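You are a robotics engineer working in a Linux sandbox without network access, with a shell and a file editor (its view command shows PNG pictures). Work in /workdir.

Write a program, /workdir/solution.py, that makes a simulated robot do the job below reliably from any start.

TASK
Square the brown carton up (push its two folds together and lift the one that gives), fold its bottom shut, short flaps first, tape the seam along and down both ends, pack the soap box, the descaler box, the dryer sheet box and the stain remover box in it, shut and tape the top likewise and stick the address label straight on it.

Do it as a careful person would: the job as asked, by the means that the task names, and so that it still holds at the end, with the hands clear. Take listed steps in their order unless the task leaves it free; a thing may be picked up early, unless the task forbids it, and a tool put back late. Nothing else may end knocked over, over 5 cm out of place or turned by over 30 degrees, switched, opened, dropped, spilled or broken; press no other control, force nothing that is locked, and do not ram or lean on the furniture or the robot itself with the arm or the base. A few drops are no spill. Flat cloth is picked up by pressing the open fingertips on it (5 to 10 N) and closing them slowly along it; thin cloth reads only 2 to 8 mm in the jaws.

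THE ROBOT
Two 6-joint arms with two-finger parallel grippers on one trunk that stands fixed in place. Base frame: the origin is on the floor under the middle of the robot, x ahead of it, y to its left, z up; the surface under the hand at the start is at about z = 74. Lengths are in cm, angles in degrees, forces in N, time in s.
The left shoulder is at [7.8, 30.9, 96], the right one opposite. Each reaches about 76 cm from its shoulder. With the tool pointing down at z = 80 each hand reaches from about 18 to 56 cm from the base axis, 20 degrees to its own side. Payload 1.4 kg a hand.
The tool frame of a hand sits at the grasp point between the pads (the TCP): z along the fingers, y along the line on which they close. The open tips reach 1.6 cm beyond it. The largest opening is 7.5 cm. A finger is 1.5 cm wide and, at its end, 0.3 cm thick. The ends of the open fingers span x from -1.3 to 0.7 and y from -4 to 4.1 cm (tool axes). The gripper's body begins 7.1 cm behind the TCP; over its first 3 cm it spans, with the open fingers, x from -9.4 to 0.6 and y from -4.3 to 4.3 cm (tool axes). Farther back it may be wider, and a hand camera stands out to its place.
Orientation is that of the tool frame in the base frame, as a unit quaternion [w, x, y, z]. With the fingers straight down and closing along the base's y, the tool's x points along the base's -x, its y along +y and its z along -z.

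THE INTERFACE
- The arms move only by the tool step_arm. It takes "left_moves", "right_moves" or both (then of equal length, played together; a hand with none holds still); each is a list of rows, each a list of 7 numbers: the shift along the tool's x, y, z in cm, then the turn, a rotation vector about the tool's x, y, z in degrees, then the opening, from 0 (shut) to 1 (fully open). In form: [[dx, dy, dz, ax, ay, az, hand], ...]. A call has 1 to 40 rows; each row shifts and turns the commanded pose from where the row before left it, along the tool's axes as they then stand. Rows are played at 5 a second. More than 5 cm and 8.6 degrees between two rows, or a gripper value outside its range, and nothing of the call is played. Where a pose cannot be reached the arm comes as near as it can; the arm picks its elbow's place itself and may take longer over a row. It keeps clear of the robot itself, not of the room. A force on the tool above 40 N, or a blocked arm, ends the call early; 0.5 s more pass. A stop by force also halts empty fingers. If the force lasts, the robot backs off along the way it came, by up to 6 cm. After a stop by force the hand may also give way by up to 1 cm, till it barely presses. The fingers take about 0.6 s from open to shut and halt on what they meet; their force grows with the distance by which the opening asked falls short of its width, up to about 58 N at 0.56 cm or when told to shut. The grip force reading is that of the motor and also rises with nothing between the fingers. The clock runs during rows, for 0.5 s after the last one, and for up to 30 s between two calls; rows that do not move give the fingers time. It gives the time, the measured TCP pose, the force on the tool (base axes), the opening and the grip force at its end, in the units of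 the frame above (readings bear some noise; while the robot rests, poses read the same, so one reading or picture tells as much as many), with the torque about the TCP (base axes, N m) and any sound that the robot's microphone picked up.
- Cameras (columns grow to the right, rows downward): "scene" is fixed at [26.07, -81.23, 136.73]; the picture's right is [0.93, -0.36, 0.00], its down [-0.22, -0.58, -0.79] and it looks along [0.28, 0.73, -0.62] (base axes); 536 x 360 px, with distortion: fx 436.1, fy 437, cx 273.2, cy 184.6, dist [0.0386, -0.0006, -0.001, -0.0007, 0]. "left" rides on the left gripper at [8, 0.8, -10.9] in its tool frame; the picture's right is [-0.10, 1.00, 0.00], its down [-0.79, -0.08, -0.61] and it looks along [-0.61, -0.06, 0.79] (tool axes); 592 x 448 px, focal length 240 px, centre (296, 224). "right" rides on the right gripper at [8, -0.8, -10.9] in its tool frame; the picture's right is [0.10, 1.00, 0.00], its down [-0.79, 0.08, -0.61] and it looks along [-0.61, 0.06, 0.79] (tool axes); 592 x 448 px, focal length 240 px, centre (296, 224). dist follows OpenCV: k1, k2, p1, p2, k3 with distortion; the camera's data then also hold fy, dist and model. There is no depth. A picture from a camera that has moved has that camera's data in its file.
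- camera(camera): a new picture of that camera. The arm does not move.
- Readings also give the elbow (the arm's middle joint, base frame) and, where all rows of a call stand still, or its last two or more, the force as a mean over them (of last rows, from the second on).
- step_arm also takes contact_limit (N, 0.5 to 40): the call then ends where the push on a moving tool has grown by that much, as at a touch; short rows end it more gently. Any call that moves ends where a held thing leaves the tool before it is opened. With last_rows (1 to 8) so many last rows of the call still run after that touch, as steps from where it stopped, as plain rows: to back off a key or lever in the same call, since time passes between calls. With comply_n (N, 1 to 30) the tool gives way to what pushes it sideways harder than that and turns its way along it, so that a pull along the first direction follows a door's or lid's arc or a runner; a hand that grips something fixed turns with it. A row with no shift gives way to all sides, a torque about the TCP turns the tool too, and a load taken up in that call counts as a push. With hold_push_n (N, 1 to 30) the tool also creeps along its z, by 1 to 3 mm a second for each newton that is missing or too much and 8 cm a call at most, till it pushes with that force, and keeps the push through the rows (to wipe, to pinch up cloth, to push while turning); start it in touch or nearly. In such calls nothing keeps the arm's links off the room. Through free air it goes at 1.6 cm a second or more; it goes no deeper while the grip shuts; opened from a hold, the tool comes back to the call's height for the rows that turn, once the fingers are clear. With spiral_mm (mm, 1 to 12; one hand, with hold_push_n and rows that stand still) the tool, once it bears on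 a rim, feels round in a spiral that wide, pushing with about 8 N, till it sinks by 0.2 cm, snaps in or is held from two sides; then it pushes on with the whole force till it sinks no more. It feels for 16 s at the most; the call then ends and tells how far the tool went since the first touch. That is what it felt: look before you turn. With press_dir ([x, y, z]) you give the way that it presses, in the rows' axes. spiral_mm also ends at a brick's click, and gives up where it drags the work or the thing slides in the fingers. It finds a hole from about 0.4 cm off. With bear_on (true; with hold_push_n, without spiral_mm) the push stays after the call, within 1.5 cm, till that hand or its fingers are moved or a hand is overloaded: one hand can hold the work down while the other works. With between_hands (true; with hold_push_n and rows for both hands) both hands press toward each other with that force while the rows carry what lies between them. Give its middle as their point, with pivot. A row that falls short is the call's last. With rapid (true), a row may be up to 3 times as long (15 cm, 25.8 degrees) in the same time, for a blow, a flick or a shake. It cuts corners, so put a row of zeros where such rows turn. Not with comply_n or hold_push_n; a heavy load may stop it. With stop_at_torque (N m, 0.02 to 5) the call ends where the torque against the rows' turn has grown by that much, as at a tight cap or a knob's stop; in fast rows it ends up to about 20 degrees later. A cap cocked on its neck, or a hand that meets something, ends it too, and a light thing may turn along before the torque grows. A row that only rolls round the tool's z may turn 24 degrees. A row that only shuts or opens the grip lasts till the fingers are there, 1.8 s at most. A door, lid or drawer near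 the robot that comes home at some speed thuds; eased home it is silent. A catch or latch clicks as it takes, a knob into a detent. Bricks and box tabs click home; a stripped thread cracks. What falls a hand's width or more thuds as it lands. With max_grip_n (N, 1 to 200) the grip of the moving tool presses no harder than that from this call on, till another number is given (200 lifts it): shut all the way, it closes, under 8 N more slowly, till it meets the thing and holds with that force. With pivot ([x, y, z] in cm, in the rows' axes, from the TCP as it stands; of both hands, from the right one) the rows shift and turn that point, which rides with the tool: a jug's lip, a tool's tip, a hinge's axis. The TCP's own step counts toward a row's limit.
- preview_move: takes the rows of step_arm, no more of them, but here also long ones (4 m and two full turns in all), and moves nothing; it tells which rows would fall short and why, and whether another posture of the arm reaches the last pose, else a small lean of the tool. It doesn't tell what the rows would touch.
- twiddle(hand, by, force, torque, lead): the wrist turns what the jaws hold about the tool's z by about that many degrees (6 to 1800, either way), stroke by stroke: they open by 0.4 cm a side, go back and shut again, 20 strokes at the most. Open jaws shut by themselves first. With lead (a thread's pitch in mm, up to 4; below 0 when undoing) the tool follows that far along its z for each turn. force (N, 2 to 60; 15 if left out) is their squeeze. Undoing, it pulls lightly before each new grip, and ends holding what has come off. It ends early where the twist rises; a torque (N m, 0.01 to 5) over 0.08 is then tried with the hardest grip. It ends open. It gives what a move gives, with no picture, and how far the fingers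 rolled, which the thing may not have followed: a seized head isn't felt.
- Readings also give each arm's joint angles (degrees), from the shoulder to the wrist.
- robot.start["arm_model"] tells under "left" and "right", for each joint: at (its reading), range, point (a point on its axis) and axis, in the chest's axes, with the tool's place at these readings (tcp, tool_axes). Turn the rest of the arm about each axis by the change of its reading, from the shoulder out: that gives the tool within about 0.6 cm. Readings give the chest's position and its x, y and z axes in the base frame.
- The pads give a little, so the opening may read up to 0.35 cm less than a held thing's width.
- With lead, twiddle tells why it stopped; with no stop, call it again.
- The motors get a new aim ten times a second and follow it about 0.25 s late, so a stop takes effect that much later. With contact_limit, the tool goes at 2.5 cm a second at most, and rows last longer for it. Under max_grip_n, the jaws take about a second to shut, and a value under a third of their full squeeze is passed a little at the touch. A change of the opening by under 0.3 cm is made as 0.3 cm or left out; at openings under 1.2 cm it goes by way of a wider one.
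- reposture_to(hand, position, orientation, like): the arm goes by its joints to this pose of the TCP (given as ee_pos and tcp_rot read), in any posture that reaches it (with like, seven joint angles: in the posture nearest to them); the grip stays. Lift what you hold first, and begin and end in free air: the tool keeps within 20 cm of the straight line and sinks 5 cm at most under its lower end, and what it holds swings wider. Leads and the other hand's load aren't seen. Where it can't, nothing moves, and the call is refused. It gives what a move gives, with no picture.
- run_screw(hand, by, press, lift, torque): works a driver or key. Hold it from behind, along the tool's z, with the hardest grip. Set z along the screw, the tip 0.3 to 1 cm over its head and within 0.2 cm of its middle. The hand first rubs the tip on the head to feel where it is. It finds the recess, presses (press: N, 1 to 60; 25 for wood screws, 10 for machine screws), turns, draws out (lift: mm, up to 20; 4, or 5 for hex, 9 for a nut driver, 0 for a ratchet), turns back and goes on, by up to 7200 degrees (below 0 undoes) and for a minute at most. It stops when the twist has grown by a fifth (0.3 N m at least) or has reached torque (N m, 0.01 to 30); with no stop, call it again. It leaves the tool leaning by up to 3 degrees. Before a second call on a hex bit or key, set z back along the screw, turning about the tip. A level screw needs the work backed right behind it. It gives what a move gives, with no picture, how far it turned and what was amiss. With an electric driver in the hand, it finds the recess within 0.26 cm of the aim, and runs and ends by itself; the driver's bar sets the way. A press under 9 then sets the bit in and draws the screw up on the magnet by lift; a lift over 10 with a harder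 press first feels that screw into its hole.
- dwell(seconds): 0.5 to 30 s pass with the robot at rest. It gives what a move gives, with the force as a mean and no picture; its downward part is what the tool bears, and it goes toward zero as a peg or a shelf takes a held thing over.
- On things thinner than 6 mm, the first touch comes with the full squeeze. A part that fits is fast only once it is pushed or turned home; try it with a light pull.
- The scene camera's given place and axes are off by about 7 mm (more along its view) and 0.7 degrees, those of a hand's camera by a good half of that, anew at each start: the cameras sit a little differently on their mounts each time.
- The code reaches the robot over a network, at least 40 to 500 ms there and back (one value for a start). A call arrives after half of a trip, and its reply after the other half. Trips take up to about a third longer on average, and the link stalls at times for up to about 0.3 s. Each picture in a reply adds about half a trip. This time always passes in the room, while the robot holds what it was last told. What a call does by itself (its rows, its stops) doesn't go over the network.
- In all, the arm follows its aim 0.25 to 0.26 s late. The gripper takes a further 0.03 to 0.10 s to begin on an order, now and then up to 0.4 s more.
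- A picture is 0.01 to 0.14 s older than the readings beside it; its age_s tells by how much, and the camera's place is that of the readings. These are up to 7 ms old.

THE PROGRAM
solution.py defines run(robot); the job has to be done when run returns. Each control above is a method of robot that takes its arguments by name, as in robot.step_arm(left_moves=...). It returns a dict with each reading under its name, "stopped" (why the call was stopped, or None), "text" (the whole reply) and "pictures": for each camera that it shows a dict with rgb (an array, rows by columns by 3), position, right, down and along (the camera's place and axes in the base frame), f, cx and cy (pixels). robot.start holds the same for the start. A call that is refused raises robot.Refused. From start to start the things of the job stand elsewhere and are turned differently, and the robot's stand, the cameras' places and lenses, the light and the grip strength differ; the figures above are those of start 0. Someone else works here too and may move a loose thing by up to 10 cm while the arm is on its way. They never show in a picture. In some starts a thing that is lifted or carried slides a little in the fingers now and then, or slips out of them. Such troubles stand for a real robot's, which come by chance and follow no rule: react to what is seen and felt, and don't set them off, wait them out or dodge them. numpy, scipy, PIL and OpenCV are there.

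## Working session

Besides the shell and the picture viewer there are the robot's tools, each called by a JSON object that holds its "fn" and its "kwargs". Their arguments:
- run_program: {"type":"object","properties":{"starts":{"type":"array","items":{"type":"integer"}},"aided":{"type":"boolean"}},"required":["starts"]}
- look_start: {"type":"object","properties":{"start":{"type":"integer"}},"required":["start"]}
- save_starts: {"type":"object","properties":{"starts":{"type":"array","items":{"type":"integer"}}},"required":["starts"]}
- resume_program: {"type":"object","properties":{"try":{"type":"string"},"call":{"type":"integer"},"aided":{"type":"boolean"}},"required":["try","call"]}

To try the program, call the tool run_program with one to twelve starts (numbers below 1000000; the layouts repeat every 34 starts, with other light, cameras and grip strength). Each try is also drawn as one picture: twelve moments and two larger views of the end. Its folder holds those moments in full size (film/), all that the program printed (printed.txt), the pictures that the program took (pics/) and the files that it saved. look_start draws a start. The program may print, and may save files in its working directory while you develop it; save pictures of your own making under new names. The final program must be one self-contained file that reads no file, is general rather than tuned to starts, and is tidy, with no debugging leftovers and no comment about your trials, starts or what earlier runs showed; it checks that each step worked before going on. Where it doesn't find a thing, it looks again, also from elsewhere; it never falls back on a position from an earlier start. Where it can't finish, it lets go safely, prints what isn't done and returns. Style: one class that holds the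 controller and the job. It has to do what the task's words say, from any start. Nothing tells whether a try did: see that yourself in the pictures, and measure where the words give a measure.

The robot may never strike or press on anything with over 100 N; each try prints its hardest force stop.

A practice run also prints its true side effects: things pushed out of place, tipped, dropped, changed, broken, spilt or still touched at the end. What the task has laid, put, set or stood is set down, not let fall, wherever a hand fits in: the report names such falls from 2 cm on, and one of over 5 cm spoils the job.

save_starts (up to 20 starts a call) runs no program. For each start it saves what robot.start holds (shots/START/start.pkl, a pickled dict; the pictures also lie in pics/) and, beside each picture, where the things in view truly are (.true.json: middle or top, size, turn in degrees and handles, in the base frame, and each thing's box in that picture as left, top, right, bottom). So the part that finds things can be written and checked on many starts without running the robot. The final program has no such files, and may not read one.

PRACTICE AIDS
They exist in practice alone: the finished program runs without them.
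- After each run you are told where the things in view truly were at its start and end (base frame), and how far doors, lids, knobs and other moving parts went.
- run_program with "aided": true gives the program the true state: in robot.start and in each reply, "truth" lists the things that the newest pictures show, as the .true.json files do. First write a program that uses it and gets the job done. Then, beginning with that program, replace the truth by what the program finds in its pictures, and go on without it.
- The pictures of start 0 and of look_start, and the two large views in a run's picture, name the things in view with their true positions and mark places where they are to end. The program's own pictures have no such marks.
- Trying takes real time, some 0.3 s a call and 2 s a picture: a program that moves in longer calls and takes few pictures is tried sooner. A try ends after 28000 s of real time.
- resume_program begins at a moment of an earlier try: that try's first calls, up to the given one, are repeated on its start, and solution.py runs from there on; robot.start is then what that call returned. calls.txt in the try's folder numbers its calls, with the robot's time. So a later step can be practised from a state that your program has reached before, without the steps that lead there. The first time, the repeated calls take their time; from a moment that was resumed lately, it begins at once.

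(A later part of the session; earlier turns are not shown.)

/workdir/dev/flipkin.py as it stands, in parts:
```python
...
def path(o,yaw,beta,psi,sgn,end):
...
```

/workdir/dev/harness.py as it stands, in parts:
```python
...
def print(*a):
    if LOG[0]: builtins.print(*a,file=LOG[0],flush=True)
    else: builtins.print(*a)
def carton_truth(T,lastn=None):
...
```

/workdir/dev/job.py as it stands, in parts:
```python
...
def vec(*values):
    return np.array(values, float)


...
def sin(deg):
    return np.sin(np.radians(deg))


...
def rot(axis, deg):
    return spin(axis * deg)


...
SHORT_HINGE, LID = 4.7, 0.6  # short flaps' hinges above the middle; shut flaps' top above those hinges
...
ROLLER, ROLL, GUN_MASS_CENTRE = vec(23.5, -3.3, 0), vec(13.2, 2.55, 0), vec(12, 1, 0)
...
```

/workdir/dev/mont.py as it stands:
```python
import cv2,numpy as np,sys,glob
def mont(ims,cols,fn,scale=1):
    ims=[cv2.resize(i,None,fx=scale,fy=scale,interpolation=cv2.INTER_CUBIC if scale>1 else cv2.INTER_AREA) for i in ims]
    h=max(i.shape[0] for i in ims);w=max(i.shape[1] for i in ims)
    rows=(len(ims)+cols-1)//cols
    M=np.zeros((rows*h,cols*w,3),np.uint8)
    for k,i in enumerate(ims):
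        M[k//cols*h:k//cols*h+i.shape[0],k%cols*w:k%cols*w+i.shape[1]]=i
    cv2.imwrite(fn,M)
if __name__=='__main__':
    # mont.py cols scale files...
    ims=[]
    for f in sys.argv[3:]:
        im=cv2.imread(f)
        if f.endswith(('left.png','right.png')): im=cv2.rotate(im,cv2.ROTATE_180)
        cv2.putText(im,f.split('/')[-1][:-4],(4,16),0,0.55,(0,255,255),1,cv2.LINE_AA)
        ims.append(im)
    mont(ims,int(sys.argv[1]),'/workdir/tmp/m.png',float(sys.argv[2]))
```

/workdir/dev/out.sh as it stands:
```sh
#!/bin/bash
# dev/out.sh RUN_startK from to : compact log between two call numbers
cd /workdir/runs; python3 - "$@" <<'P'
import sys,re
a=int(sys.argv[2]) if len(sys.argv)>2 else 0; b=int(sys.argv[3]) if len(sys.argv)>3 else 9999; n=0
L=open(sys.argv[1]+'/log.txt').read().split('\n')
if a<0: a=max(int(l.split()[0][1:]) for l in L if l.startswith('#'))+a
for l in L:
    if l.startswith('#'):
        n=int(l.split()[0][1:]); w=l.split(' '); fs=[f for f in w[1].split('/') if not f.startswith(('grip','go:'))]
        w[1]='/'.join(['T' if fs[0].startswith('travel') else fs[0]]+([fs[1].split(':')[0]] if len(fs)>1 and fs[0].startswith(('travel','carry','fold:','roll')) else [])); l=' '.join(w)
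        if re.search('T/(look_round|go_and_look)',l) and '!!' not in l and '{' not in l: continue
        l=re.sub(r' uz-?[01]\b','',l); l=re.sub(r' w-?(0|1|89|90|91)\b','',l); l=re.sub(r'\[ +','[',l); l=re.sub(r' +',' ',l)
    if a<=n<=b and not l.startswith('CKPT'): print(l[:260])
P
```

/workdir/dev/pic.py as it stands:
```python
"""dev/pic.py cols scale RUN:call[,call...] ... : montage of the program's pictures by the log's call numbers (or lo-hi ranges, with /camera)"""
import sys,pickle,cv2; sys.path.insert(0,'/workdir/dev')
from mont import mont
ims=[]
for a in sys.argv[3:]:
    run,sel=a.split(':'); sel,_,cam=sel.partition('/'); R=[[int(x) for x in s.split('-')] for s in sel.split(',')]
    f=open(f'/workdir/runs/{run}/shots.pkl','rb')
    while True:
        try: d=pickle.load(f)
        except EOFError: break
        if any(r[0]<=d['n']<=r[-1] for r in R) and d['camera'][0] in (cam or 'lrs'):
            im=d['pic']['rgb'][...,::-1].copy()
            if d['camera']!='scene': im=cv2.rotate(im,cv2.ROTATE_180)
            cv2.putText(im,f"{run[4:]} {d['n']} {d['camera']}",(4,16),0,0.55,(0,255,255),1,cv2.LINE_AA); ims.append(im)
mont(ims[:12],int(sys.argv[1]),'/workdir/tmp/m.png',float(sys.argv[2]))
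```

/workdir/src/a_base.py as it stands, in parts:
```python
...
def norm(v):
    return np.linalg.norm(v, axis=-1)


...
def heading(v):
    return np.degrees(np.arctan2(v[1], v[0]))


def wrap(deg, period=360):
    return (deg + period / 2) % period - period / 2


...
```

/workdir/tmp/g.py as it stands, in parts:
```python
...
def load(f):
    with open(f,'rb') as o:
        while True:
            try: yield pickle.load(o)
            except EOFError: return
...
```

```bash
cd /workdir && dev/out.sh 081_start10 112 150 | sed -E 's/ C\[/ [/; s/fold:[0-9]+.//' | cut -c1-150
```

```text
#112 reach:515 R[46.5 -17.7 94.5] e0.1 F1 g5.31 [38.9 -13.1 86.6] y90 sk1 lB25 
#113 pinch_far_flap:1160 R[46.7 -17.6 94.5] e0.1 F2 g0.26 [38.1 -12.9 86.6] y90 sk2 lB25 
#114 reach:515 R[46.6 -17.8 94.5] e0.4 F2 g0.26 [38.1 -12.8 86.7] y90 sk2 lB25 
#115 pinch_far_flap:1173 R[46.6 -17.8 94.6] e0.3 F3 g0.26 [38.1 -12.8 86.7] y90 sk2 lB25 
   saw carton: moved [-0.7  0.3  0. ] err [ 0.1  0.2 -0.3] yaw 0.8 skew 0.2 flaps [0.2 1.2] q0.89
#118 T/fold_left_flap L[41.3 4.5 97.6] e1.1 F2 g5.09 [38.1 -12.9 86.7] y90 sk2 lB25 
#119 fold_left_flap:1212 L[42.6 -1.7 96.7] e1.3 F3 g1.09 [38.1 -12.8 86.7] y90 sk2 lB25 
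#120 fold_left_flap L[42.4 -3.6 97. ] e1.3 F1 g0.00 R[46.6 -17.3 94.7] e0.5 F2 g0.26 [38.2 -12.3 86.9] y90 sk2 lB25 
       fold t10 a24 r6.2 f0.0
#121 fold_left_flap L[43.5 -5.1 96.1] e1.0 F1 g0.00 R[46.9 -18.5 94.6] e0.2 F2 g0.26 [38.5 -13.4 86.7] y89 sk3 lB27 
       fold t34 a30 r5.4 f1.0
#122 fold_left_flap L[43.6 -5.6 95.8] e0.9 F2 g0.00 R[46.9 -18.4 94.5] e0.6 F2 g0.26 [38.5 -13.6 86.7] y88 sk2 lB33 
       fold t40 a38 r5.5 f1.4
#123 fold_left_flap L[43.8 -6.7 95.2] e1.1 F6 g0.00 R[46.9 -18.4 94.5] e0.8 F4 g0.26 [38.5 -14.2 86.7] y88 sk-3 lB44 
       fold t56 a50 r5.7 f2.5
#124 fold_left_flap L[43.8 -7.3 94.5] e1.7 F7 g0.00 R[46.9 -18.4 94.5] e1.1 F6 g0.26 [38.5 -14.2 86.7] y88 sk-3 lB53 
       fold t68 a59 r5.8 f4.4
#125 fold_left_flap L[43.6 -7.9 93.5] e2.7 F7 g0.00 R[46.9 -18.3 94.6] e1.4 F6 g0.26 [38.5 -14.1 86.7] y88 sk-3 lB69 
       fold t77 a71 r5.9 f5.7
#126 fold_left_flap L[41. -9. 90.5] e2.0 F3 g0.00 R[46.5 -17.5 94.5] e0.5 F2 g0.26 [38.1 -13.3 86.7] y89 sk-2 lB105 
       fold t89 a99 r7.2 f3.5
#127 fold_left_flap L[40.6 -7.5 87.4] e1.7 F2 g0.00 R[46.7 -17.8 94.5] e0.8 F1 g0.26 [38.1 -12.8 86.7] y89 sk2 lB135 
       fold t117 a129 r6.6 f1.0
#128 fold_left_flap:1215 L[40.6 -7.4 87.3] e1.7 F3 g0.00 [38.1 -12.7 86.7] y89 sk2 lB135 
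#129 fold_left_flap:1215 L[40.6 -7.4 87.4] e1.6 F3 g0.00 [38.1 -12.7 86.6] y89 sk2 lB135 
#130 fold_left_flap:1215 L[40.6 -7.4 87.3] e1.6 F2 g0.00 [38.1 -12.6 86.6] y89 sk3 lB135 
#131 fold_left_flap:1216 L[37.3 2. 97.1] e1.4 F1 g0.00 R[46.6 -17.8 94.5] e0.3 F2 g0.26 [38.1 -12.7 86.7] y89 sk3 lB96 
#132 reach:515 R[46.6 -17.9 94.5] e0.2 F2 g0.26 [38.1 -12.7 86.7] y89 sk3 lB95 
#133 hand_over_far_flap:1242 L[44.9 2.1 95.1] e1.0 F3 g4.54 [38.1 -12.7 86.7] y89 sk3 lB94 
#134 reach:515 L[45. -0.4 95.3] e0.8 F2 g4.54 [38.1 -12.7 86.7] y89 sk3 lB94 
#135 reach:515 L[45.6 -0.4 95.3] e1.0 F1 g4.54 [38.1 -12.7 86.7] y89 sk3 lB94 
#136 reach:515 L[45.6 -5.4 95.3] e0.9 F1 g4.54 [38.1 -12.7 86.7] y89 sk3 lB94 
#137 hand_over_far_flap:1244 L[45.7 -5.4 95.3] e0.8 F1 g0.26 R[46.6 -18. 94.5] e0.2 F1 g3.78 [38.3 -12.7 86.7] y90 sk3 bB3 lB87 
#138 hand_over_far_flap:1245 R[42.5 -27.9 100.1] e0.2 F4 g0.00 [38.3 -12.7 86.6] y89 sk3 bB3 lB86 
#139 T/fold_right_flap R[42.4 -27.9 100.1] e0.1 F1 g0.00 [38.3 -12.7 86.6] y89 sk3 bB3 lB86 
   saw carton: moved [0.3 0.3 0. ] err [ 0.3  0.1 -0.2] yaw 0.8 skew -0.8 flaps [3.  0.5] q0.87
#143 reach:515 R[41.5 -24.5 97. ] e0.0 F1 g0.00 [38.3 -12.7 86.6] y89 sk3 bB3 lB86 
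#144 fold_right_flap L[45.5 -5.3 95.4] e0.7 F5 g0.26 R[41.5 -23.3 97. ] e1.4 F4 g0.00 [38.1 -12.7 86.7] y90 sk3 bB4 lB86 
       fold t10 a4 r5.9 f3.8
#145 fold_right_flap L[45.5 -5.3 95.3] e1.1 F5 g0.26 R[41.5 -23.2 97. ] e2.3 F7 g0.00 [38.2 -12.7 86.7] y90 sk3 bB4 lB86 
       fold t14 a4 r5.8 f5.7
#146 fold_right_flap L[45.5 -5.3 95.3] e1.6 F7 g0.26 R[41.4 -23.1 96.9] e3.0 F8 g0.00 [38.1 -12.6 86.7] y90 sk3 bB4 lB86 
       fold t14 a5 r5.7 f7.6
#147 fold_right_flap L[45.5 -5.4 95.3] e2.1 F9 g0.26 R[41.3 -23.1 96.9] e3.8 F11 g0.00 [38.1 -12.5 86.7] y90 sk3 bB4 lB86 
       fold t15 a6 r5.7 f9.4
#148 fold_right_flap L[45.6 -5.4 95.3] e2.5 F12 g0.26 R[41.3 -23. 96.8] e4.5 F12 g0.00 [38.2 -12.5 86.6] y90 sk3 bB4 lB86 
       fold t16 a7 r5.7 f11.3
#149 fold_right_flap L[45.6 -5.4 95.3] e2.9 F13 g0.26 R[41.3 -23. 96.8] e5.2 F14 g0.00 [38.2 -12.5 86.6] y90 sk3 bB4 lB86 
       fold t17 a8 r5.7 f12.0
#150 fold_right_flap:1276 L[45.2 -5.4 95.3] e0.5 F4 g0.26 R[42.6 -27.7 100. ] e0.1 F1 g0.00 [37.7 -12.9 86.7] y89 sk3 bB4 lB86 
```

```bash
cd /workdir && dev/out.sh 081_start11 228 260 | sed -E 's/ C\[.*\] y[0-9-]+//' | cut -c1-170; python dev/pic.py 3 0.7 081_start11:235-243
```

```text
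#228 roll:1504/tape_seam R[25.9 3. 109.4] e2.2 F5 g2.19 sk1 
#229 roll:1504/tape_seam R[32.6 -5. 113.5] e2.9 F4 g2.19 sk1 
#230 tape_seam:1564 L[42.5 -11.1 93.6] e0.3 F2 g0.00 sk1 
#231 tape_seam:1565 L[42.9 -4.7 96.9] e0.3 F1 g0.00 sk1 
#232 T/put_gun_down R[51.2 -50. 94.2] e13.9 F1 g0.00 sk1 {'stopped': 'stopped in row 33 (right hand): the held thing left the tool; the commanded pose is now the measured
#233 reposture left moved 0.0 dt 1.0 
#234 reposture right moved 0.0 dt 1.0 
       TROUBLE the right hand lost what it held
#235 T/find_gun R[36.2 -53.2 102.1] e0.2 F3 g7.50 sk1 
FAILED tape the tape gun was not found
```

View /workdir/tmp/m.png

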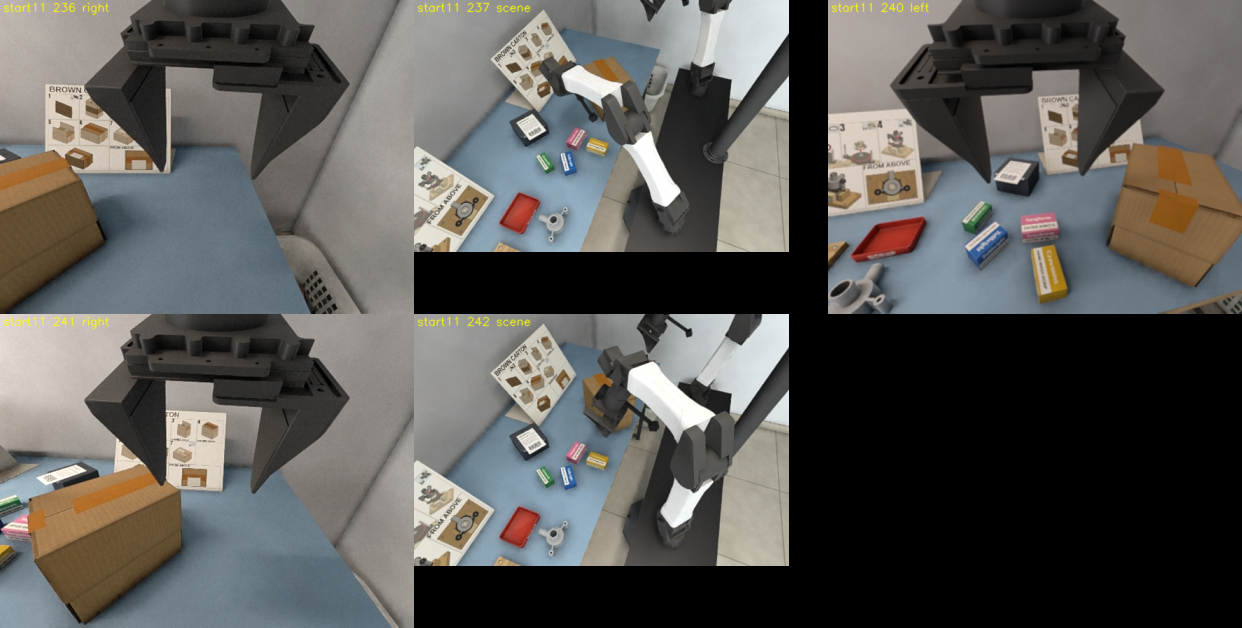

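```bash
cd /workdir && ls runs/081_start11/film | head -20; cat > tmp/gunpath.py <<'EOF'
import sys,pickle
sys.path.insert(0,'/workdir/dev')
from harness import *
d,a,b=sys.argv[1],int(sys.argv[2]),int(sys.argv[3])
f=open(f'runs/{d}/log.pkl','rb')
while True:
    try: n,c,e,r=pickle.load(f)
    except EOFError: break
    if a<=n<=b:
        g=[t for t in r.get('truth',[]) if 'gun' in t['name']]
        print(n,r['t'],r['right_ee_pos'],r['right_finger_gap'],r.get('heard'),[(t['centre'],t.get('tilt')) for t in g], r['text'].split('\n')[0][:100] if r['stopped'] else '')
EOF
python tmp/gunpath.py 081_start11 226 240; dev/out.sh 081_start11 190 228 | sed -E 's/ C\[/ [/; s/roll:[0-9]+.tape_seam//' | cut -c1-100 | paste - -; sed -n '/^23[0-9]/p' runs/081_start11/calls.txt | cut -c1-200
```

```text
00_0s.png
01_24s.png
02_53s.png
03_91s.png
04_132s.png
05_172s.png
06_264s.png
07_339s.png
08_424s.png
09_498s.png
10_516s.png
11_529s.png
226 476.1 [26.94, 0.03, 100.46] 2.19 None [([28.5, -3.6, 99.2], 91)] 
227 479.3 [22.85, 4.82, 103.34] 2.19 snap [([24.3, 1.5, 101.4], 91)] 
228 482.2 [24.73, 1.89, 109.3] 2.19 None [([25.9, -1.1, 107.3], 91)] 
229 485.8 [31.31, -6.14, 113.32] 2.19 None [([32.5, -8.9, 111.2], 91)] 
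230 488.8 [31.31, -6.13, 113.34] 2.19 None [([32.5, -8.9, 111.2], 91)] 
231 490.2 [31.31, -6.14, 113.35] 2.19 None [([32.5, -8.9, 111.2], 91)] 
232 498.2 [50.52, -49.38, 95.31] 0.0 thud, thud, thud [] t: 498.2
235 503.4 [34.88, -52.82, 103.39] 7.5 None [] 
238 506.1 [31.66, -37.99, 104.25] 7.5 None [] 
239 508.7 [31.66, -37.98, 104.24] 7.5 None [] 
#190  R[53.7 -30.9 105.3] e3.2 F4 g2.19 [42.4 -20. 86.6] y129 sk1 ft4 	#191  R[52.7 -30. 105.4] e5.1 F8 g2.19 [42.4 -20. 86.6] y129 sk1 ft4 {'heard': 'rip'}
#192  R[52.1 -29.2 106.3] e5.1 F8 g2.19 [42.4 -20. 86.6] y129 sk1 ft4 {'heard': 'rip'}	#193  R[52.1 -29.2 106.7] e5.1 F8 g2.19 [42.4 -20. 86.6] y129 sk1 ft4 
#194  R[50.7 -27. 108.5] e4.6 F8 g2.19 [42.4 -20. 86.6] y129 sk1 ft4 {'heard': 'rip'}	#195  R[50. -26.5 109.5] e3.3 F4 g2.19 [42.3 -20. 86.6] y129 sk1 ft4 
#196  R[50. -26.5 109.2] e3.2 F3 g2.19 [42.3 -20. 86.6] y129 sk1 ft4 	#197  R[48.7 -24.9 111.8] e4.1 F5 g2.19 [42.3 -20. 86.6] y129 sk1 ft4 
#198  R[46.9 -23. 111.9] e4.0 F2 g2.19 [42.3 -20. 86.6] y129 sk1 ft4 	#199  R[46.2 -23.1 110.6] e4.2 F7 g2.19 [42.3 -20. 86.6] y129 sk1 ft4 
#200  R[47.3 -23.1 110.6] e4.2 F5 g2.19 [42.3 -20. 86.6] y129 sk1 ft4 {'heard': 'rip'}	#201  R[46.5 -22. 110.4] e5.3 F5 g2.19 [42.3 -20.1 86.6] y129 sk1 bt-3 ft5 
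#202  R[46. -21. 110.4] e5.3 F7 g2.19 [42.3 -20.1 86.6] y129 sk1 bt-3 ft5 {'heard': 'rip'}	#203  R[44.1 -18.9 110.4] e5.2 F5 g2.19 [42.3 -20.1 86.6] y129 sk1 bt-3 ft5 {'heard': 'rip'}
#204  R[44.1 -18.9 110.6] e1.5 F1 g2.19 [42.3 -20.1 86.6] y129 sk1 bt-3 ft5 	#205 tape_seam:1555 L[33.5 -5.5 94.4] e0.4 F3 g0.00 [42.4 -19.9 86.6] y129 sk1 ft3 
#206 T/tape_seam L[42.6 -11.2 95.1] e0.2 F4 g0.00 [42.5 -19.9 86.6] y129 sk1 	#207 tape_seam:1557 L[42.5 -11. 92.1] e7.2 F13 g0.00 [42.5 -19.9 86.6] y129 sk1 
#208  R[44. -18.8 110.5] e5.2 F5 g2.19 [42.5 -19.9 86.6] y129 sk1 	#209  R[39.4 -13.3 109.3] e5.0 F7 g2.19 [42.5 -19.9 86.6] y129 sk1 {'heard': 'rip'}
#210  R[35.8 -8.7 108. ] e3.7 F4 g2.19 [42.5 -19.9 86.6] y129 sk1 {'heard': 'rip'}	#211  R[32.6 -4.8 107.1] e2.6 F4 g2.19 [42.5 -19.9 86.6] y129 sk1 {'heard': 'rip'}
#212  R[31. -2.5 107. ] e2.1 F4 g2.19 [42.5 -19.9 86.6] y129 sk1 	#213  R[30.6 -1.4 107.3] e1.7 F2 g2.19 [42.6 -19.9 86.6] y129 sk1 {'heard': 'snap, rip'}
#214  R[30.5 -1.6 107.5] e1.5 F3 g2.19 [42.6 -19.9 86.6] y129 sk1 	#215  R[30.4 -2.1 107.6] e1.4 F3 g2.19 [42.6 -19.9 86.6] y129 sk1 
#216  R[28.5 -0.7 106.7] e2.2 F5 g2.19 [42.6 -19.9 86.6] y129 sk1 	#217  R[28.5 -0.2 107. ] e2.0 F4 g2.19 [42.6 -19.9 86.6] y129 sk1 
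#218  R[28. 0.6 104.4] e1.5 F4 g2.19 [42.6 -19.9 86.6] y129 sk1 	#219  R[28.8 -0.8 103.9] e3.1 F7 g2.19 [44.1 -20. 86.6] y136 sk1 {'heard': 'rip'}
#220  R[29.3 -0.8 103.7] e2.8 F6 g2.19 [44.6 -20. 86.6] y138 sk1 	#221  R[29.6 -0.5 103.3] e2.9 F7 g2.19 [44.6 -20. 86.6] y138 sk1 
#222  R[29.6 -0.5 102.1] e2.8 F7 g2.19 [44.6 -20. 86.6] y138 sk1 {'heard': 'rip'}	#223  R[29.6 -0.4 100.7] e2.9 F7 g2.19 [44.6 -20. 86.6] y138 sk1 {'heard': 'rip'}
#224  R[29.6 -0.3 99.5] e2.9 F8 g2.19 [44.6 -20. 86.6] y138 sk1 	#225  R[28.8 -0.4 100.3] e1.7 F6 g2.19 [44.6 -20. 86.6] y138 sk1 
#226  R[28.1 1. 100.6] e1.9 F6 g2.19 [44.6 -20. 86.6] y138 sk1 	#227  R[23.9 5.9 103.5] e1.7 F4 g2.19 [44.6 -20. 86.6] y138 sk1 {'heard': 'snap'}
#228  R[25.9 3. 109.4] e2.2 F5 g2.19 [44.6 -20. 86.6] y138 sk1 	
230 488.8 s step_arm
231 490.2 s step_arm
232 498.2 s step_arm
233 499.2 s reposture_to
234 500.2 s reposture_to
235 503.4 s step_arm
236 503.8 s camera
237 504.2 s camera
238 506.1 s step_arm
239 508.7 s step_arm
```

```bash
cd /workdir && cat dev/rollerlog.py; python - <<'EOF'
import pickle
f=open('runs/081_start11/log.pkl','rb')
while True:
    n,c,e,r=pickle.load(f)
    if n==211: print([t for t in r['truth'] if 'gun' in t['name'] or 'tape' in t['name']]); print({k:v for k,v in r.items() if k.startswith('right')}); break
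EOF
```

```text
import sys; sys.path.insert(0,'/workdir/dev')
from harness import *
def load(f):
    o=[]
    with open(f,'rb') as h:
        while True:
            try: o.append(pickle.load(h))
            except EOFError: return o
if __name__=='__main__':
    d=sys.argv[1]; a,b=int(sys.argv[2]),int(sys.argv[3])
    held=GUN_GRIP[1].T; roller=held@(ROLLER-GUN_GRIP[0])+TIP; T={}
    for n,aim,r in load(f'/workdir/runs/{d}/log.pkl'):
        for t in r.get('truth',[]): T[t['name']]=dict(t,n=n)
        if not a<=n<=b: continue
        c,R,sk,fl,_=carton_truth(T); G=rot(Z,heading(R[:,0]) if sin(heading(R[:,0]))>0 else heading(-R[:,0])); o=c+Z*(SHORT_HINGE+LID)
        def pose(h):
            w,x,y,z=r[h+'_tcp_rot']; return vec(*r[h+'_ee_pos']),Rotation.from_quat([x,y,z,w]).as_matrix()
        p,A=pose(RIGHT); pl,Al=pose(LEFT); g=G.T@A@held
        t=T.get('red tape gun'); s=''
        if t and t['n']==n: s=f" true mid {G.T@(vec(*t['centre'])-o)} model {G.T@(p+A@(roller+held@(GUN_MIDDLE-ROLLER))-o)}"
        print(n,'roller',G.T@(p+A@roller-o),'aim',G.T@(aim[RIGHT][0]+aim[RIGHT][1]@roller-o),'lean %.0f'%heading((-g[2,0],-g[0,0])),'axle',g[:,2]*57,'F',G.T@vec(*r['right_force']),'L',G.T@(pl+Al@TIP-o),s)
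[{'name': 'red tape gun', 'centre': [32.9, -9.6, 105.9], 'size': [30.7, 12.5, 5.8], 'yaw': -54.0, 'tilt': 89, 'foot_top_z': [91.3, 120.6], 'handles': [[28.0, -2.9, 110.6]]}]
{'right_ee_pos': [31.38, -5.76, 106.91], 'right_tcp_rot': [0.587, -0.488, 0.626, -0.16], 'right_force': [-0.1, -0.3, 4.3], 'right_moment': [-0.73, -0.57, -0.02], 'right_finger_gap': 2.19, 'right_gripper_force': 52.3, 'right_joint angles': [65.5, -22.6, 0.0, 135.6, -2.9, 131.0, -39.8], 'right_elbow': [2.61, -37.39, 120.39], "right joints allow a turn about the tool's z of": [150.0, -80.0]}
```

```bash
cd /workdir && cat > tmp/rl.py <<'EOF'
import sys; sys.path.insert(0,'/workdir/dev')
from harness import *
from rollerlog import load
d=sys.argv[1]; a,b=int(sys.argv[2]),int(sys.argv[3]); T={}
MID=vec(9.4,1.7)
for n,aim,e,r in load(f'/workdir/runs/{d}/log.pkl'):
    for t in r.get('truth',[]): T[t['name']]=dict(t,n=n)
    if not a<=n<=b or T['red tape gun']['n']<n: continue
    c,R,sk,fl,_=carton_truth(T); G=rot(Z,heading(R[:,0]) if sin(heading(R[:,0]))>0 else heading(-R[:,0])); o=c+Z*(SHORT_HINGE+LID)
    t=T['red tape gun']; h,m=(G.T@(vec(*x)-o) for x in (t['handles'][0],t['centre'])); v=m-h
    lean=heading((-v[2],-v[0]))-heading(MID); A=rot(Y,lean)@np.column_stack([-Z,-X,Y]); ro=m+A@(ROLLER-vec(*MID,0)); ro[1]=m[1]+v[1]*1.4
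    F=G.T@vec(*r['right_force'])
    print(n,'roller',ro,'lean %.0f'%lean,'yaw %.0f'%wrap(t['yaw']-heading(G[:,0]),180),'tilt',t['tilt'],'foot %.1f'%(t['foot_top_z'][0]-o[2]),'F',F,r.get('heard') or '')
EOF
python tmp/rl.py 081_start11 198 226; echo; python tmp/rl.py 081_start12 222 240
```

```text
198 roller [-9.8  0.9  2.2] lean 26 yaw 1 tilt 91 foot 0.5 F [-1.2 -0.1 -1.3] 
199 roller [-9.   1.9  1.2] lean 25 yaw -2 tilt 90 foot -0.5 F [0.7 1.5 7.3] 
200 roller [-9.8  0.9  1.2] lean 25 yaw -1 tilt 90 foot -0.4 F [1.2 1.3 4.9] rip
201 roller [-8.9  1.1  1.2] lean 26 yaw -2 tilt 90 foot -0.5 F [-1.2  0.4  4.6] 
202 roller [-8.   0.6  1.2] lean 27 yaw -2 tilt 90 foot -0.5 F [-1.9 -0.8  6.4] rip
203 roller [-5.2  0.9  1.1] lean 27 yaw -1 tilt 90 foot -0.5 F [-1.2  0.2  4.6] rip
204 roller [-5.   0.9  1.2] lean 26 yaw -1 tilt 90 foot -0.5 F [-0.6  0.  -0.4] 
205 roller [-5.   0.8  1.2] lean 26 yaw -1 tilt 90 foot -0.5 F [-0.7 -0.4  2.2] 
206 roller [-5.   1.   1.2] lean 27 yaw -1 tilt 90 foot -0.5 F [-0.7  0.9  0.6] 
207 roller [-5.   1.   1.2] lean 27 yaw -1 tilt 90 foot -0.5 F [-0.8  0.3  0.9] 
208 roller [-4.8  1.2  1.2] lean 26 yaw -1 tilt 90 foot -0.5 F [-1.1 -0.1  5.3] 
209 roller [-1.   1.4  1.2] lean 37 yaw -2 tilt 90 foot -0.6 F [-0.4 -0.5  6.9] rip
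210 roller [2.5 1.2 1.3] lean 46 yaw -2 tilt 89 foot -0.6 F [-0.9  0.6  3.6] rip
211 roller [6.4 1.6 1.1] lean 50 yaw -3 tilt 89 foot -0.6 F [-0.2  0.3  4.3] rip
212 roller [8.8 1.3 1.3] lean 52 yaw -3 tilt 89 foot -0.6 F [-2.5  1.9  3.2] 
213 roller [10.4  0.3  1.2] lean 50 yaw 0 tilt 90 foot -0.6 F [ 0.4 -0.7 -1.9] snap, rip
214 roller [10.8  0.5  1.1] lean 49 yaw 0 tilt 90 foot -0.7 F [-0.1 -0.8 -2.4] 
215 roller [10.9  0.6  1. ] lean 48 yaw 2 tilt 91 foot -0.7 F [ 1.5 -1.1 -1.9] 
216 roller [12.2  1.3  0.7] lean 51 yaw 0 tilt 90 foot -1.0 F [-0.9  0.8 -4.4] 
217 roller [12.4  1.   1.1] lean 52 yaw 0 tilt 90 foot -0.8 F [-1.7  0.1 -4. ] 
218 roller [12.8  0.9 -1. ] lean 54 yaw 0 tilt 91 foot -2.8 F [ 1.   0.7 -3.7] 
219 roller [12.2  1.8 -1. ] lean 56 yaw -9 tilt 90 foot -2.7 F [ 5.6 -1.1 -3.1] rip
220 roller [12.1  1.6 -1.2] lean 56 yaw -11 tilt 90 foot -2.8 F [ 5.5  1.4 -2.8] 
221 roller [12.2  1.3 -1.5] lean 56 yaw -11 tilt 90 foot -3.2 F [ 5.5 -0.5 -3.7] 
222 roller [12.2  1.2 -2.7] lean 56 yaw -11 tilt 90 foot -4.4 F [ 6.4 -0.6 -2.6] rip
223 roller [12.4  1.2 -4.3] lean 55 yaw -11 tilt 90 foot -5.9 F [ 5.7  0.2 -3.2] rip
224 roller [12.1  1.2 -5.4] lean 56 yaw -11 tilt 90 foot -7.0 F [ 6.4  0.7 -3.9] 
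225 roller [12.7  1.7 -4.9] lean 55 yaw -11 tilt 90 foot -6.5 F [-0.6 -0.4 -6.4] 
226 roller [15.4  0.7 -5.6] lean 50 yaw -9 tilt 91 foot -7.3 F [-0.8  0.9 -5.8] 

222 roller [-4.8  0.2  1.2] lean 26 yaw -0 tilt 90 foot -0.5 F [ 0.2 -0.3  0.9] 
223 roller [-4.5  0.3  1.2] lean 25 yaw 1 tilt 90 foot -0.4 F [-0.2  0.1  5.9] 
224 roller [-1.3  0.5  1.2] lean 37 yaw -0 tilt 90 foot -0.5 F [-1.5 -0.   5.3] rip
225 roller [2.7 0.7 1.2] lean 44 yaw -0 tilt 90 foot -0.6 F [-1.5  0.1  5.2] rip
226 roller [6.3 1.  1.2] lean 49 yaw -1 tilt 89 foot -0.6 F [-2.4  0.3  4.5] rip
227 roller [9.  1.  1.2] lean 50 yaw -1 tilt 89 foot -0.6 F [-1.6  0.1  2.4] rip
228 roller [10.1  0.3  1.2] lean 49 yaw 1 tilt 90 foot -0.6 F [-0.2  1.3 -1.8] 
229 roller [13.2  0.1  0.8] lean 50 yaw 2 tilt 90 foot -0.9 F [-0.1 -0.  -5. ] 
230 roller [13.1  0.3  1. ] lean 51 yaw 2 tilt 91 foot -0.9 F [ 0.1 -0.3 -3.5] 
231 roller [12.9  0.5  0.8] lean 50 yaw 2 tilt 91 foot -1.0 F [ 1.  -0.6 -3.7] 
232 roller [12.4  0.6 -1.5] lean 53 yaw 2 tilt 91 foot -3.3 F [-0.7  0.4 -4.6] 
233 roller [12.   1.7 -1.1] lean 56 yaw -7 tilt 89 foot -2.9 F [ 4.  -2.  -4.8] rip
234 roller [12.2  1.5 -1.4] lean 56 yaw -11 tilt 89 foot -3.1 F [ 4.  -0.1 -3.4] 
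235 roller [12.2  1.1 -1.9] lean 55 yaw -11 tilt 89 foot -3.6 F [ 5.8  1.  -3.8] 
236 roller [12.2  0.8 -2.8] lean 55 yaw -11 tilt 90 foot -4.4 F [ 5.   0.1 -5.6] rip
237 roller [12.3  0.8 -4.2] lean 55 yaw -11 tilt 90 foot -5.8 F [ 6.2  0.7 -3.1] rip
238 roller [12.1  0.7 -5.4] lean 55 yaw -11 tilt 90 foot -7.1 F [ 6.  -0.7 -2.9] 
239 roller [12.6  1.1 -5. ] lean 55 yaw -10 tilt 90 foot -6.8 F [-1.2 -0.6 -4.5] 
240 roller [15.4  0.2 -5.4] lean 50 yaw -8 tilt 91 foot -7.0 F [-0.3  0.4 -4.1] 
```

```bash
cd /workdir && dev/out.sh 081_start13 657 672 | sed -E 's/ C\[.*\] y[0-9-]+//' | cut -c1-170; dev/out.sh 081_start14 290 302 | sed -E 's/ C\[.*\] y[0-9-]+//' | cut -c1-200; grep -c . runs/081_start13/log.txt; grep "saw.*label\|^ *cart\[" runs/081_start13/log.txt | cut -c1-250; python dev/pic.py 2 0.8 081_start13:658-661
```

```text
   saw carton: moved [ 1.8 -0.2  0. ] err [-0.8 -1.   0.2] yaw -1.5 skew -0.6 flaps [89.8 88.5] q0.81
       tape [1. 1.] bare [0. 0.]
== take_label
#661 T/take_label L[53.9 19.2 83.9] e0.8 F1 g3.36 t70 z[74.3, 85.1] [7.6, 11.4, 0.0] 
   saw label moved [ 17.1 -28.8  58.6] err [32.9  8.6 60.1] q0.41
FAILED take_label the left arm has no clear way to [ 74. -16.  83.]

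#290 T/park R[21.8 -54.7 98.7] e0.4 F2 g7.49 sk2 
#291 T/take_box L[41.5 31.3 85.8] e0.4 F2 g7.18 sk2 
   saw soap box moved [ 0.2  0.3 -0.3] err [-0.7  0.8 -0.3] q0.89
#294 T/take_box L[41.7 31.6 82.8] e0.3 F1 g7.18 sk2 
#295 reach:515 L[41.8 31.6 79. ] e0.4 F1 g7.18 sk2 
#296 reach:515 L[41.7 31.6 75.9] e0.4 F1 g7.18 sk2 
#297 take_box:1684 L[41.6 31.8 75.7] e0.1 F2 g4.99 sk2 
#298 take_box:1685 L[41.2 31.8 82.1] e0.6 F2 g4.99 sk2 
#299 T/move_box L[41.5 -0.1 82.7] e0.3 F2 g4.99 sk2 
#300 reach:515 L[41.9 -0.6 77.7] e1.8 F5 g2.24 sk2 {'stopped': 'stopped in row 6 (left hand): the held thing left the tool; the commanded pose is now the measured one', 'stopped in row 6 (left hand)':
#301 reposture left moved 0.1 dt 0.8 
#302 reposture right moved 0.0 dt 0.8 
FAILED pack the left hand lost what it held

706
   cart[-0.9 -0.7 -0.9] gun[-1.2 -1.1 -0.3] labe[-0.6 -1.  -0.5] soap[-0.8 -0.7 -0.7] desc[-0.6 -1.1  0.7] drye[-0.9 -1.  -0.1] stai[-1.1 -1.2  0.6] edge 29 back 74 left 45
   saw label moved [ 17.1 -28.8  58.6] err [32.9  8.6 60.1] q0.41
```

View /workdir/tmp/m.png

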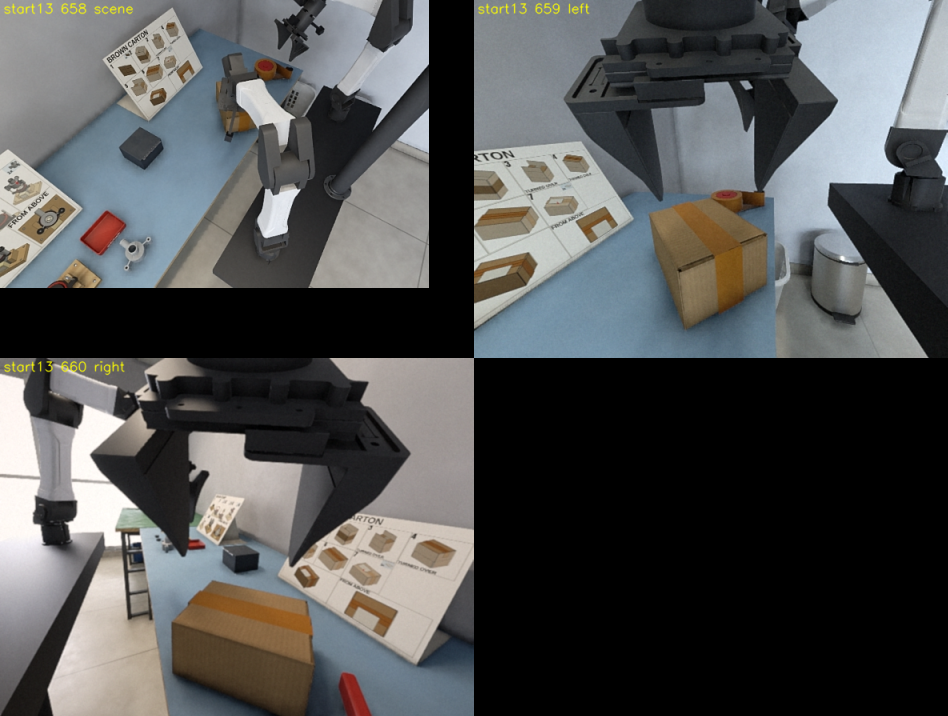

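```bash
cd /workdir && cat > tmp/mv.py <<'EOF'
import sys; sys.path.insert(0,'/workdir/dev')
from harness import *
from rollerlog import load
d,name=sys.argv[1:3]; last=None; ln=0
for n,aim,e,r in load(f'/workdir/runs/{d}/log.pkl'):
    for t in r.get('truth',[]):
        if name in t['name']:
            c=vec(*t['centre'])
            if last is None or norm(c-last)>float((sys.argv[3:]+[0.5])[0]): print(ln,'->',n,c,'yaw',t['yaw'],'tilt',t.get('tilt')); last=c
            ln=n
EOF
python tmp/mv.py 081_start13 'address label' | head -8; dev/out.sh 081_start13 7 30 | sed -E 's/ C\[.*\] y[0-9-]+//' | cut -c1-130
```

```text
0 -> 1 [61.9 20.5 81.5] yaw -90.0 tilt 0
410 -> 411 [57.  20.9 81.5] yaw -97.0 tilt 27
411 -> 412 [56.3 20.5 80.4] yaw -95.0 tilt 29
428 -> 429 [55.7 20.5 80.7] yaw -93.0 tilt 34
430 -> 431 [55.  20.3 79.3] yaw -91.0 tilt 12
431 -> 432 [55.1 20.3 78.1] yaw -81.0 tilt 45
433 -> 434 [56.4 20.1 77.9] yaw -96.0 tilt 75
434 -> 435 [54.9 20.3 81.9] yaw -97.0 tilt 78
   cart[-0.9 -0.7 -0.9] gun[-1.2 -1.1 -0.3] labe[-0.6 -1.  -0.5] soap[-0.8 -0.7 -0.7] desc[-0.6 -1.1  0.7] drye[-0.9 -1.  -0.1] st
   spot [ 41. -21.] gun [ 54.7 -45.7   9.7] flat [ 46.5 -14.7  74.6] 89 offsets [-0.5 -0.7  1.1 -0.3  1.6  0.8  0.1  1.8 -1.9  4.3
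== clear_space
#11 T/park R[22. -55.1 98.8] e0.2 F1 g7.50 sk88 
#12 T/take_box L[39.4 10.9 85.6] e0.3 F3 g7.20 sk88 
   saw soap box moved [ 0.  -0.2 -0. ] err [-0.7 -0.9 -0.8] q0.94
#15 T/take_box L[39.6 10.7 82.8] e0.2 F1 g7.20 sk88 
#16 reach:515 L[39.8 10.5 79.2] e0.5 F2 g7.20 sk88 
#17 reach:515 L[39.9 10.4 75.9] e0.4 F1 g7.20 sk88 
#18 take_box:1684 L[39.8 10.5 75.7] e0.2 F1 g4.97 sk88 
#19 take_box:1685 L[39.6 10.7 82.4] e0.2 F4 g2.18 sk88 {'stopped': 'stopped in row 5 (left hand): the held thing left the tool; th
#20 reposture left moved 0.1 dt 1.0 
#21 reposture right moved 0.0 dt 1.0 
#22 take_box:1689 L[39.6 10.7 82.3] e0.1 F1 g7.50 sk88 
#23 take_box:1690 L[39.7 10.8 82.4] e0.3 F3 g7.50 sk88 
   moved soap l [39.1 10.8] -> [38.8 10.9] 227 c-0.8
```

```bash
cd /workdir && dev/out.sh 081_start13 400 440 | sed -E 's/ C\[.*\] y[0-9-]+//; s/ sk[0-9-]+//; s/, .stopped in.*//' | cut -c1-150;  python tmp/mv.py 081_start13 'descaler' 1; python tmp/mv.py 081_start13 'dryer' 1;  python dev/pic.py 2 0.8 081_start13:408-413
```

```text
#400 T/take_box L[52.7 18. 86. ] e0.3 F4 g7.48 
   saw dryer sheet box moved [ 0.5  0.3 -0.1] err [-0.4 -0.7 -0.2] q0.83
#403 T/take_box L[53.2 18.5 83.2] e0.5 F1 g7.48 
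#404 reach:515 L[53.3 18.4 80.8] e1.8 F8 g7.45 
#405 reach:515 L[53.3 18.4 80.6] e3.1 F13 g7.43 
#406 reach:515 L[53.4 18.5 80.4] e4.2 F17 g7.43 
#407 reach:515 L[54.8 18.1 80. ] e7.6 F29 g7.43 
#408 reach:515 L[55. 18.1 79.8] e8.1 F24 g7.45 
#409 reach:515 L[55. 18.1 79.7] e8.4 F23 g7.46 
#410 take_box:1684 L[57.1 17.8 80.6] e10.3 F18 g2.30 
#411 take_box:1685 L[53.1 18.7 82.8] e0.3 F4 g0.00 
#412 take_box:1689 L[53.1 18.5 83.1] e0.3 F1 g7.50 
#413 take_box:1690 L[53.1 18.5 83.1] e0.3 F1 g7.50 
   moved drye l [52.5 18.6] -> [52.6 18.9] 64 c2.2
#424 T/park R[22.3 -54.6 99.1] e0.5 F4 g7.48 
#425 T/take_box L[52.3 18.4 86. ] e0.2 F4 g7.50 
   saw dryer sheet box moved [0.4 0.2 0.1] err [-0.5 -0.6  0.1] q0.68
#428 T/take_box L[52.9 18.5 83.3] e0.5 F1 g7.50 
#429 reach:515 L[53. 18.5 79.6] e0.6 F1 g7.50 
#430 reach:515 L[52.9 18.6 79.1] e0.6 F1 g7.50 
#431 reach:515 L[54. 18.4 76.6] e1.8 F2 g7.50 
#432 reach:515 L[52.5 18.7 75.1] e0.7 F2 g7.50 
#433 reach:515 L[52.4 18.7 75.4] e0.3 F1 g7.50 
#434 take_box:1684 L[52.9 18.8 76.1] e1.1 F2 g3.58 
#435 take_box:1685 L[52.7 18.7 82.2] e0.7 F1 g3.54 
#436 take_box:1688 L[53.8 18.7 76.3] e1.0 F1 g3.54 
#437 take_box:1689 L[53.7 18.6 76.3] e0.9 F1 g7.50 
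#438 take_box:1690 L[52.9 18.8 82.6] e0.3 F2 g7.50 
0 -> 1 [54.6  8.6 76.1] yaw -160.0 tilt 0
54 -> 55 [54.2  8.7 82.2] yaw -160.0 tilt 2
55 -> 56 [44.1 25.6 83.6] yaw -120.0 tilt 1
56 -> 57 [44.5 25.6 76.9] yaw -120.0 tilt 1
349 -> 350 [50.7 30.8 76.1] yaw -121.0 tilt 0
375 -> 376 [50.2 30.8 82.5] yaw -121.0 tilt 1
376 -> 377 [38.9  0.9 82.7] yaw 151.0 tilt 3
377 -> 378 [39.   0.8 76.3] yaw 151.0 tilt 3
388 -> 389 [38.7  0.5 82.5] yaw 151.0 tilt 2
389 -> 390 [ 41.2 -17.4  94.5] yaw -90.0 tilt 14
390 -> 391 [ 39.2 -15.9  77.1] yaw -90.0 tilt 3
509 -> 535 [37.6 -8.8 76.8] yaw -89.0 tilt 0
0 -> 1 [53.4 19.6 75.8] yaw -100.0 tilt 0
431 -> 432 [52.3 19.1 77.1] yaw -86.0 tilt 44
433 -> 434 [52.7 19.4 78. ] yaw -99.0 tilt 75
434 -> 435 [52.5 19.4 84. ] yaw -99.0 tilt 78
435 -> 436 [53.6 19.5 78.1] yaw -98.0 tilt 76
436 -> 437 [52.4 19.6 77.1] yaw -102.0 tilt 65
470 -> 471 [51.7 19.7 83.4] yaw -102.0 tilt 90
471 -> 472 [38.4  1.  83.6] yaw -29.0 tilt 89
472 -> 473 [38.5  0.9 77.3] yaw -29.0 tilt 89
485 -> 486 [38.2  0.6 83.3] yaw -29.0 tilt 91
486 -> 487 [ 41.  -22.9  96.5] yaw -90.0 tilt 76
487 -> 488 [ 43.8 -24.8  79.1] yaw -90.0 tilt 69
488 -> 489 [ 44.1 -25.1  77.7] yaw -92.0 tilt 73
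519 -> 520 [ 45.3 -25.2  77.3] yaw -97.0 tilt 90
523 -> 561 [ 43.7 -17.8  77.3] yaw -97.0 tilt 90
578 -> 579 [ 48.6 -21.8  77.3] yaw -61.0 tilt 90Traceback (most recent call last):
  File "/workdir/dev/pic.py", line 15, in <module>
    mont(ims[:12],int(sys.argv[1]),'/workdir/tmp/m.png',float(sys.argv[2]))
    ~~~~^^^^^^^^^^^^^^^^^^^^^^^^^^^^^^^^^^^^^^^^^^^^^^^^^^^^^^^^^^^^^^^^^^^
  File "/workdir/dev/mont.py", line 4, in mont
    h=max(i.shape[0] for i in ims);w=max(i.shape[1] for i in ims)
ValueError: max() iterable argument is empty
```

```bash
cd /workdir && for d in runs/07[1-9]_start* runs/081_start*; do [ -f $d/log.txt ] || continue; n=$(grep -c "take_box:[0-9]*/.* g[345]\.[0-9]* " $d/log.txt); g=$(grep "^#" $d/log.txt | tail -1 | cut -d' ' -f1); s=$(grep "held thing left" $d/log.txt | sed -E "s/^(#[0-9]+) ([^ ]*) .*stopped in (row [0-9]+).*/\1 \2 \3/; s/:[0-9]+//g" | cut -c1-60| paste -sd';'); [ -n "$s" ] && echo "${d##*/} last$g $s"; done; ls -d runs/07[1-9]_start* runs/081_start* | wc -l; dev/out.sh 081_start13 272 282 | cut -c1-190
```

```text
073_start3 last#137 #137 travel/tape_seam row 40
073_start8 last#570 #303 take_box/put_in/fetch/pack row 3
075_start1 last#230 #199 travel/tape_seam/tape row 14
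075_start3 last#229 #156 travel/tape_seam/tape row 4
079_start1 last#689 #505 travel/take_gun/tape_seam/tape row 1
081_start11 last#254 #232 travel/put_gun_down/tape_seam/tape row 33
081_start13 last#670 #19 take_box/move_box/fetch/clear_space row 5
081_start14 last#302 #300 reach/move_box/fetch/pack row 6
43
#274 T/carry L[41.7 -5.6 85.6] e0.7 F2 g0.00 C[42.6 -19.8 86.6] y89 sk1 
#275 T/carry R[41.6 -36.5 86.4] e0.2 F3 g0.00 C[42.6 -19.9 86.6] y89 sk1 
#276 carry:1607/turn_over L[41.5 -10. 82.8] e0.9 F2 g0.00 R[41.5 -32.2 82.5] e0.7 F2 g0.00 C[42.5 -20.1 86.6] y90 sk1 
#277 carry:1609/turn_over L[41.6 -10.2 82.9] e1.9 F4 g0.00 R[41.5 -32.2 82.5] e1.6 F5 g0.00 C[42.6 -20.2 86.6] y90 sk1 
#278 carry:1609/turn_over L[41.6 -10.3 82.9] e3.5 F7 g0.00 R[41.5 -32.1 82.5] e3.0 F8 g0.00 C[42.7 -20.3 86.7] y90 sk2 
#279 carry:1609/turn_over L[40.9 -10.2 83.2] e4.4 F6 g0.00 R[41. -31.8 84.8] e2.4 F4 g0.00 C[42.3 -19.6 88. ] y91 uz-6 w-93 sk1 
#280 carry:1609/turn_over L[41.4 -9.7 86.3] e4.0 F1 g0.00 R[41.4 -32.5 86.4] e3.2 F1 g0.00 C[41.7 -20.2 81.9] y92 w180 sk1 {'stopped': 'stopped in row 4 (left hand): the force on the tool pa
#281 reposture left moved 0.1 dt 1.0 
#282 reposture right moved 0.1 dt 1.0 
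```

```bash
cd /workdir && cat > tmp/gs.py <<'EOF'
import sys; sys.path.insert(0,'/workdir/dev')
from harness import *
from rollerlog import load
for d,k in (('073_start3',137),('075_start1',199),('075_start3',156),('079_start1',505),('081_start11',232)):
    print(d)
    for x in load(f'/workdir/runs/{d}/log.pkl'):
        n,r=x[0],x[-1]
        if k-2<=n<=k+4:
            g=[t for t in r.get('truth',[]) if 'gun' in t['name']]
            print('  ',n,r['t'],r['right_ee_pos'],r['right_finger_gap'],r.get('heard'),[(t['centre'],t['yaw'],t.get('tilt')) for t in g])
EOF
python tmp/gs.py
```

```text
073_start3
   135 233.1 [46.95, -47.62, 76.7] 2.18 None [([48.6, -43.2, 76.9], 47.0, 0)]
   136 235.5 [47.01, -47.55, 88.03] 2.18 None [([48.6, -43.1, 88.1], 48.0, 1)]
   137 244.8 [53.33, -40.22, 122.12] 0.0 thud []
075_start1
   197 353.7 [41.14, -68.1, 77.1] 2.18 None [([45.0, -64.0, 76.9], 21.0, 0)]
   198 356.4 [41.23, -68.02, 89.26] 2.18 None [([45.0, -64.0, 88.8], 21.0, 0)]
   199 360.5 [42.87, -61.67, 102.53] 0.0 thud [([74.1, -71.0, 76.7], 148.0, 174)]
   200 361.6 [42.87, -61.66, 102.54] 0.0 None [([74.1, -71.0, 76.7], 148.0, 174)]
   201 363.4 [42.87, -61.66, 102.54] 0.0 None [([74.1, -71.0, 76.7], 148.0, 174)]
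   202 364.5 [42.9, -61.59, 102.56] 3.0 None [([74.1, -71.0, 76.7], 148.0, 174)]
   203 365.4 [42.86, -61.64, 102.53] 3.0 None [([74.1, -71.0, 76.7], 148.0, 174)]
075_start3
   154 252.7 [46.28, -46.99, 76.47] 2.18 None [([48.3, -42.8, 76.9], 41.0, 0)]
   155 255.1 [46.03, -46.59, 88.03] 2.18 None [([47.9, -42.5, 88.3], 41.0, 0)]
   156 256.9 [48.72, -49.84, 94.12] 0.0 None [([45.6, -52.1, 76.9], 66.0, 0)]
   157 257.9 [48.73, -49.84, 94.14] 0.0 None [([45.6, -52.1, 76.9], 66.0, 0)]
   158 259.5 [48.73, -49.84, 94.14] 0.0 None [([45.6, -52.1, 76.9], 66.0, 0)]
   159 260.5 [48.71, -49.84, 94.14] 3.0 None [([45.6, -52.1, 76.9], 66.0, 0)]
   160 262.1 [46.93, -50.41, 103.16] 3.0 None [([45.6, -52.1, 76.9], 66.0, 0)]
079_start1
   503 1007.0 [47.56, -43.35, 78.32] 2.18 None [([46.2, -47.7, 79.0], -131.0, 1)]
   504 1008.1 [47.2, -43.7, 81.23] 2.69 None [([45.9, -47.2, 77.0], -129.0, 1)]
   505 1009.8 [47.32, -44.0, 83.58] 0.0 None [([45.9, -46.5, 76.9], -131.0, 0)]
   506 1013.3 [36.57, -54.86, 103.63] 7.49 None [([45.9, -46.5, 76.9], -131.0, 0)]
   509 1017.5 [47.37, -43.2, 85.0] 7.49 None [([45.9, -46.5, 76.9], -131.0, 0)]
081_start11
   230 488.8 [31.31, -6.13, 113.34] 2.19 None [([32.5, -8.9, 111.2], -50.0, 91)]
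   231 490.2 [31.31, -6.14, 113.35] 2.19 None [([32.5, -8.9, 111.2], -50.0, 91)]
   232 498.2 [50.52, -49.38, 95.31] 0.0 thud, thud, thud []
   235 503.4 [34.88, -52.82, 103.39] 7.5 None []
```

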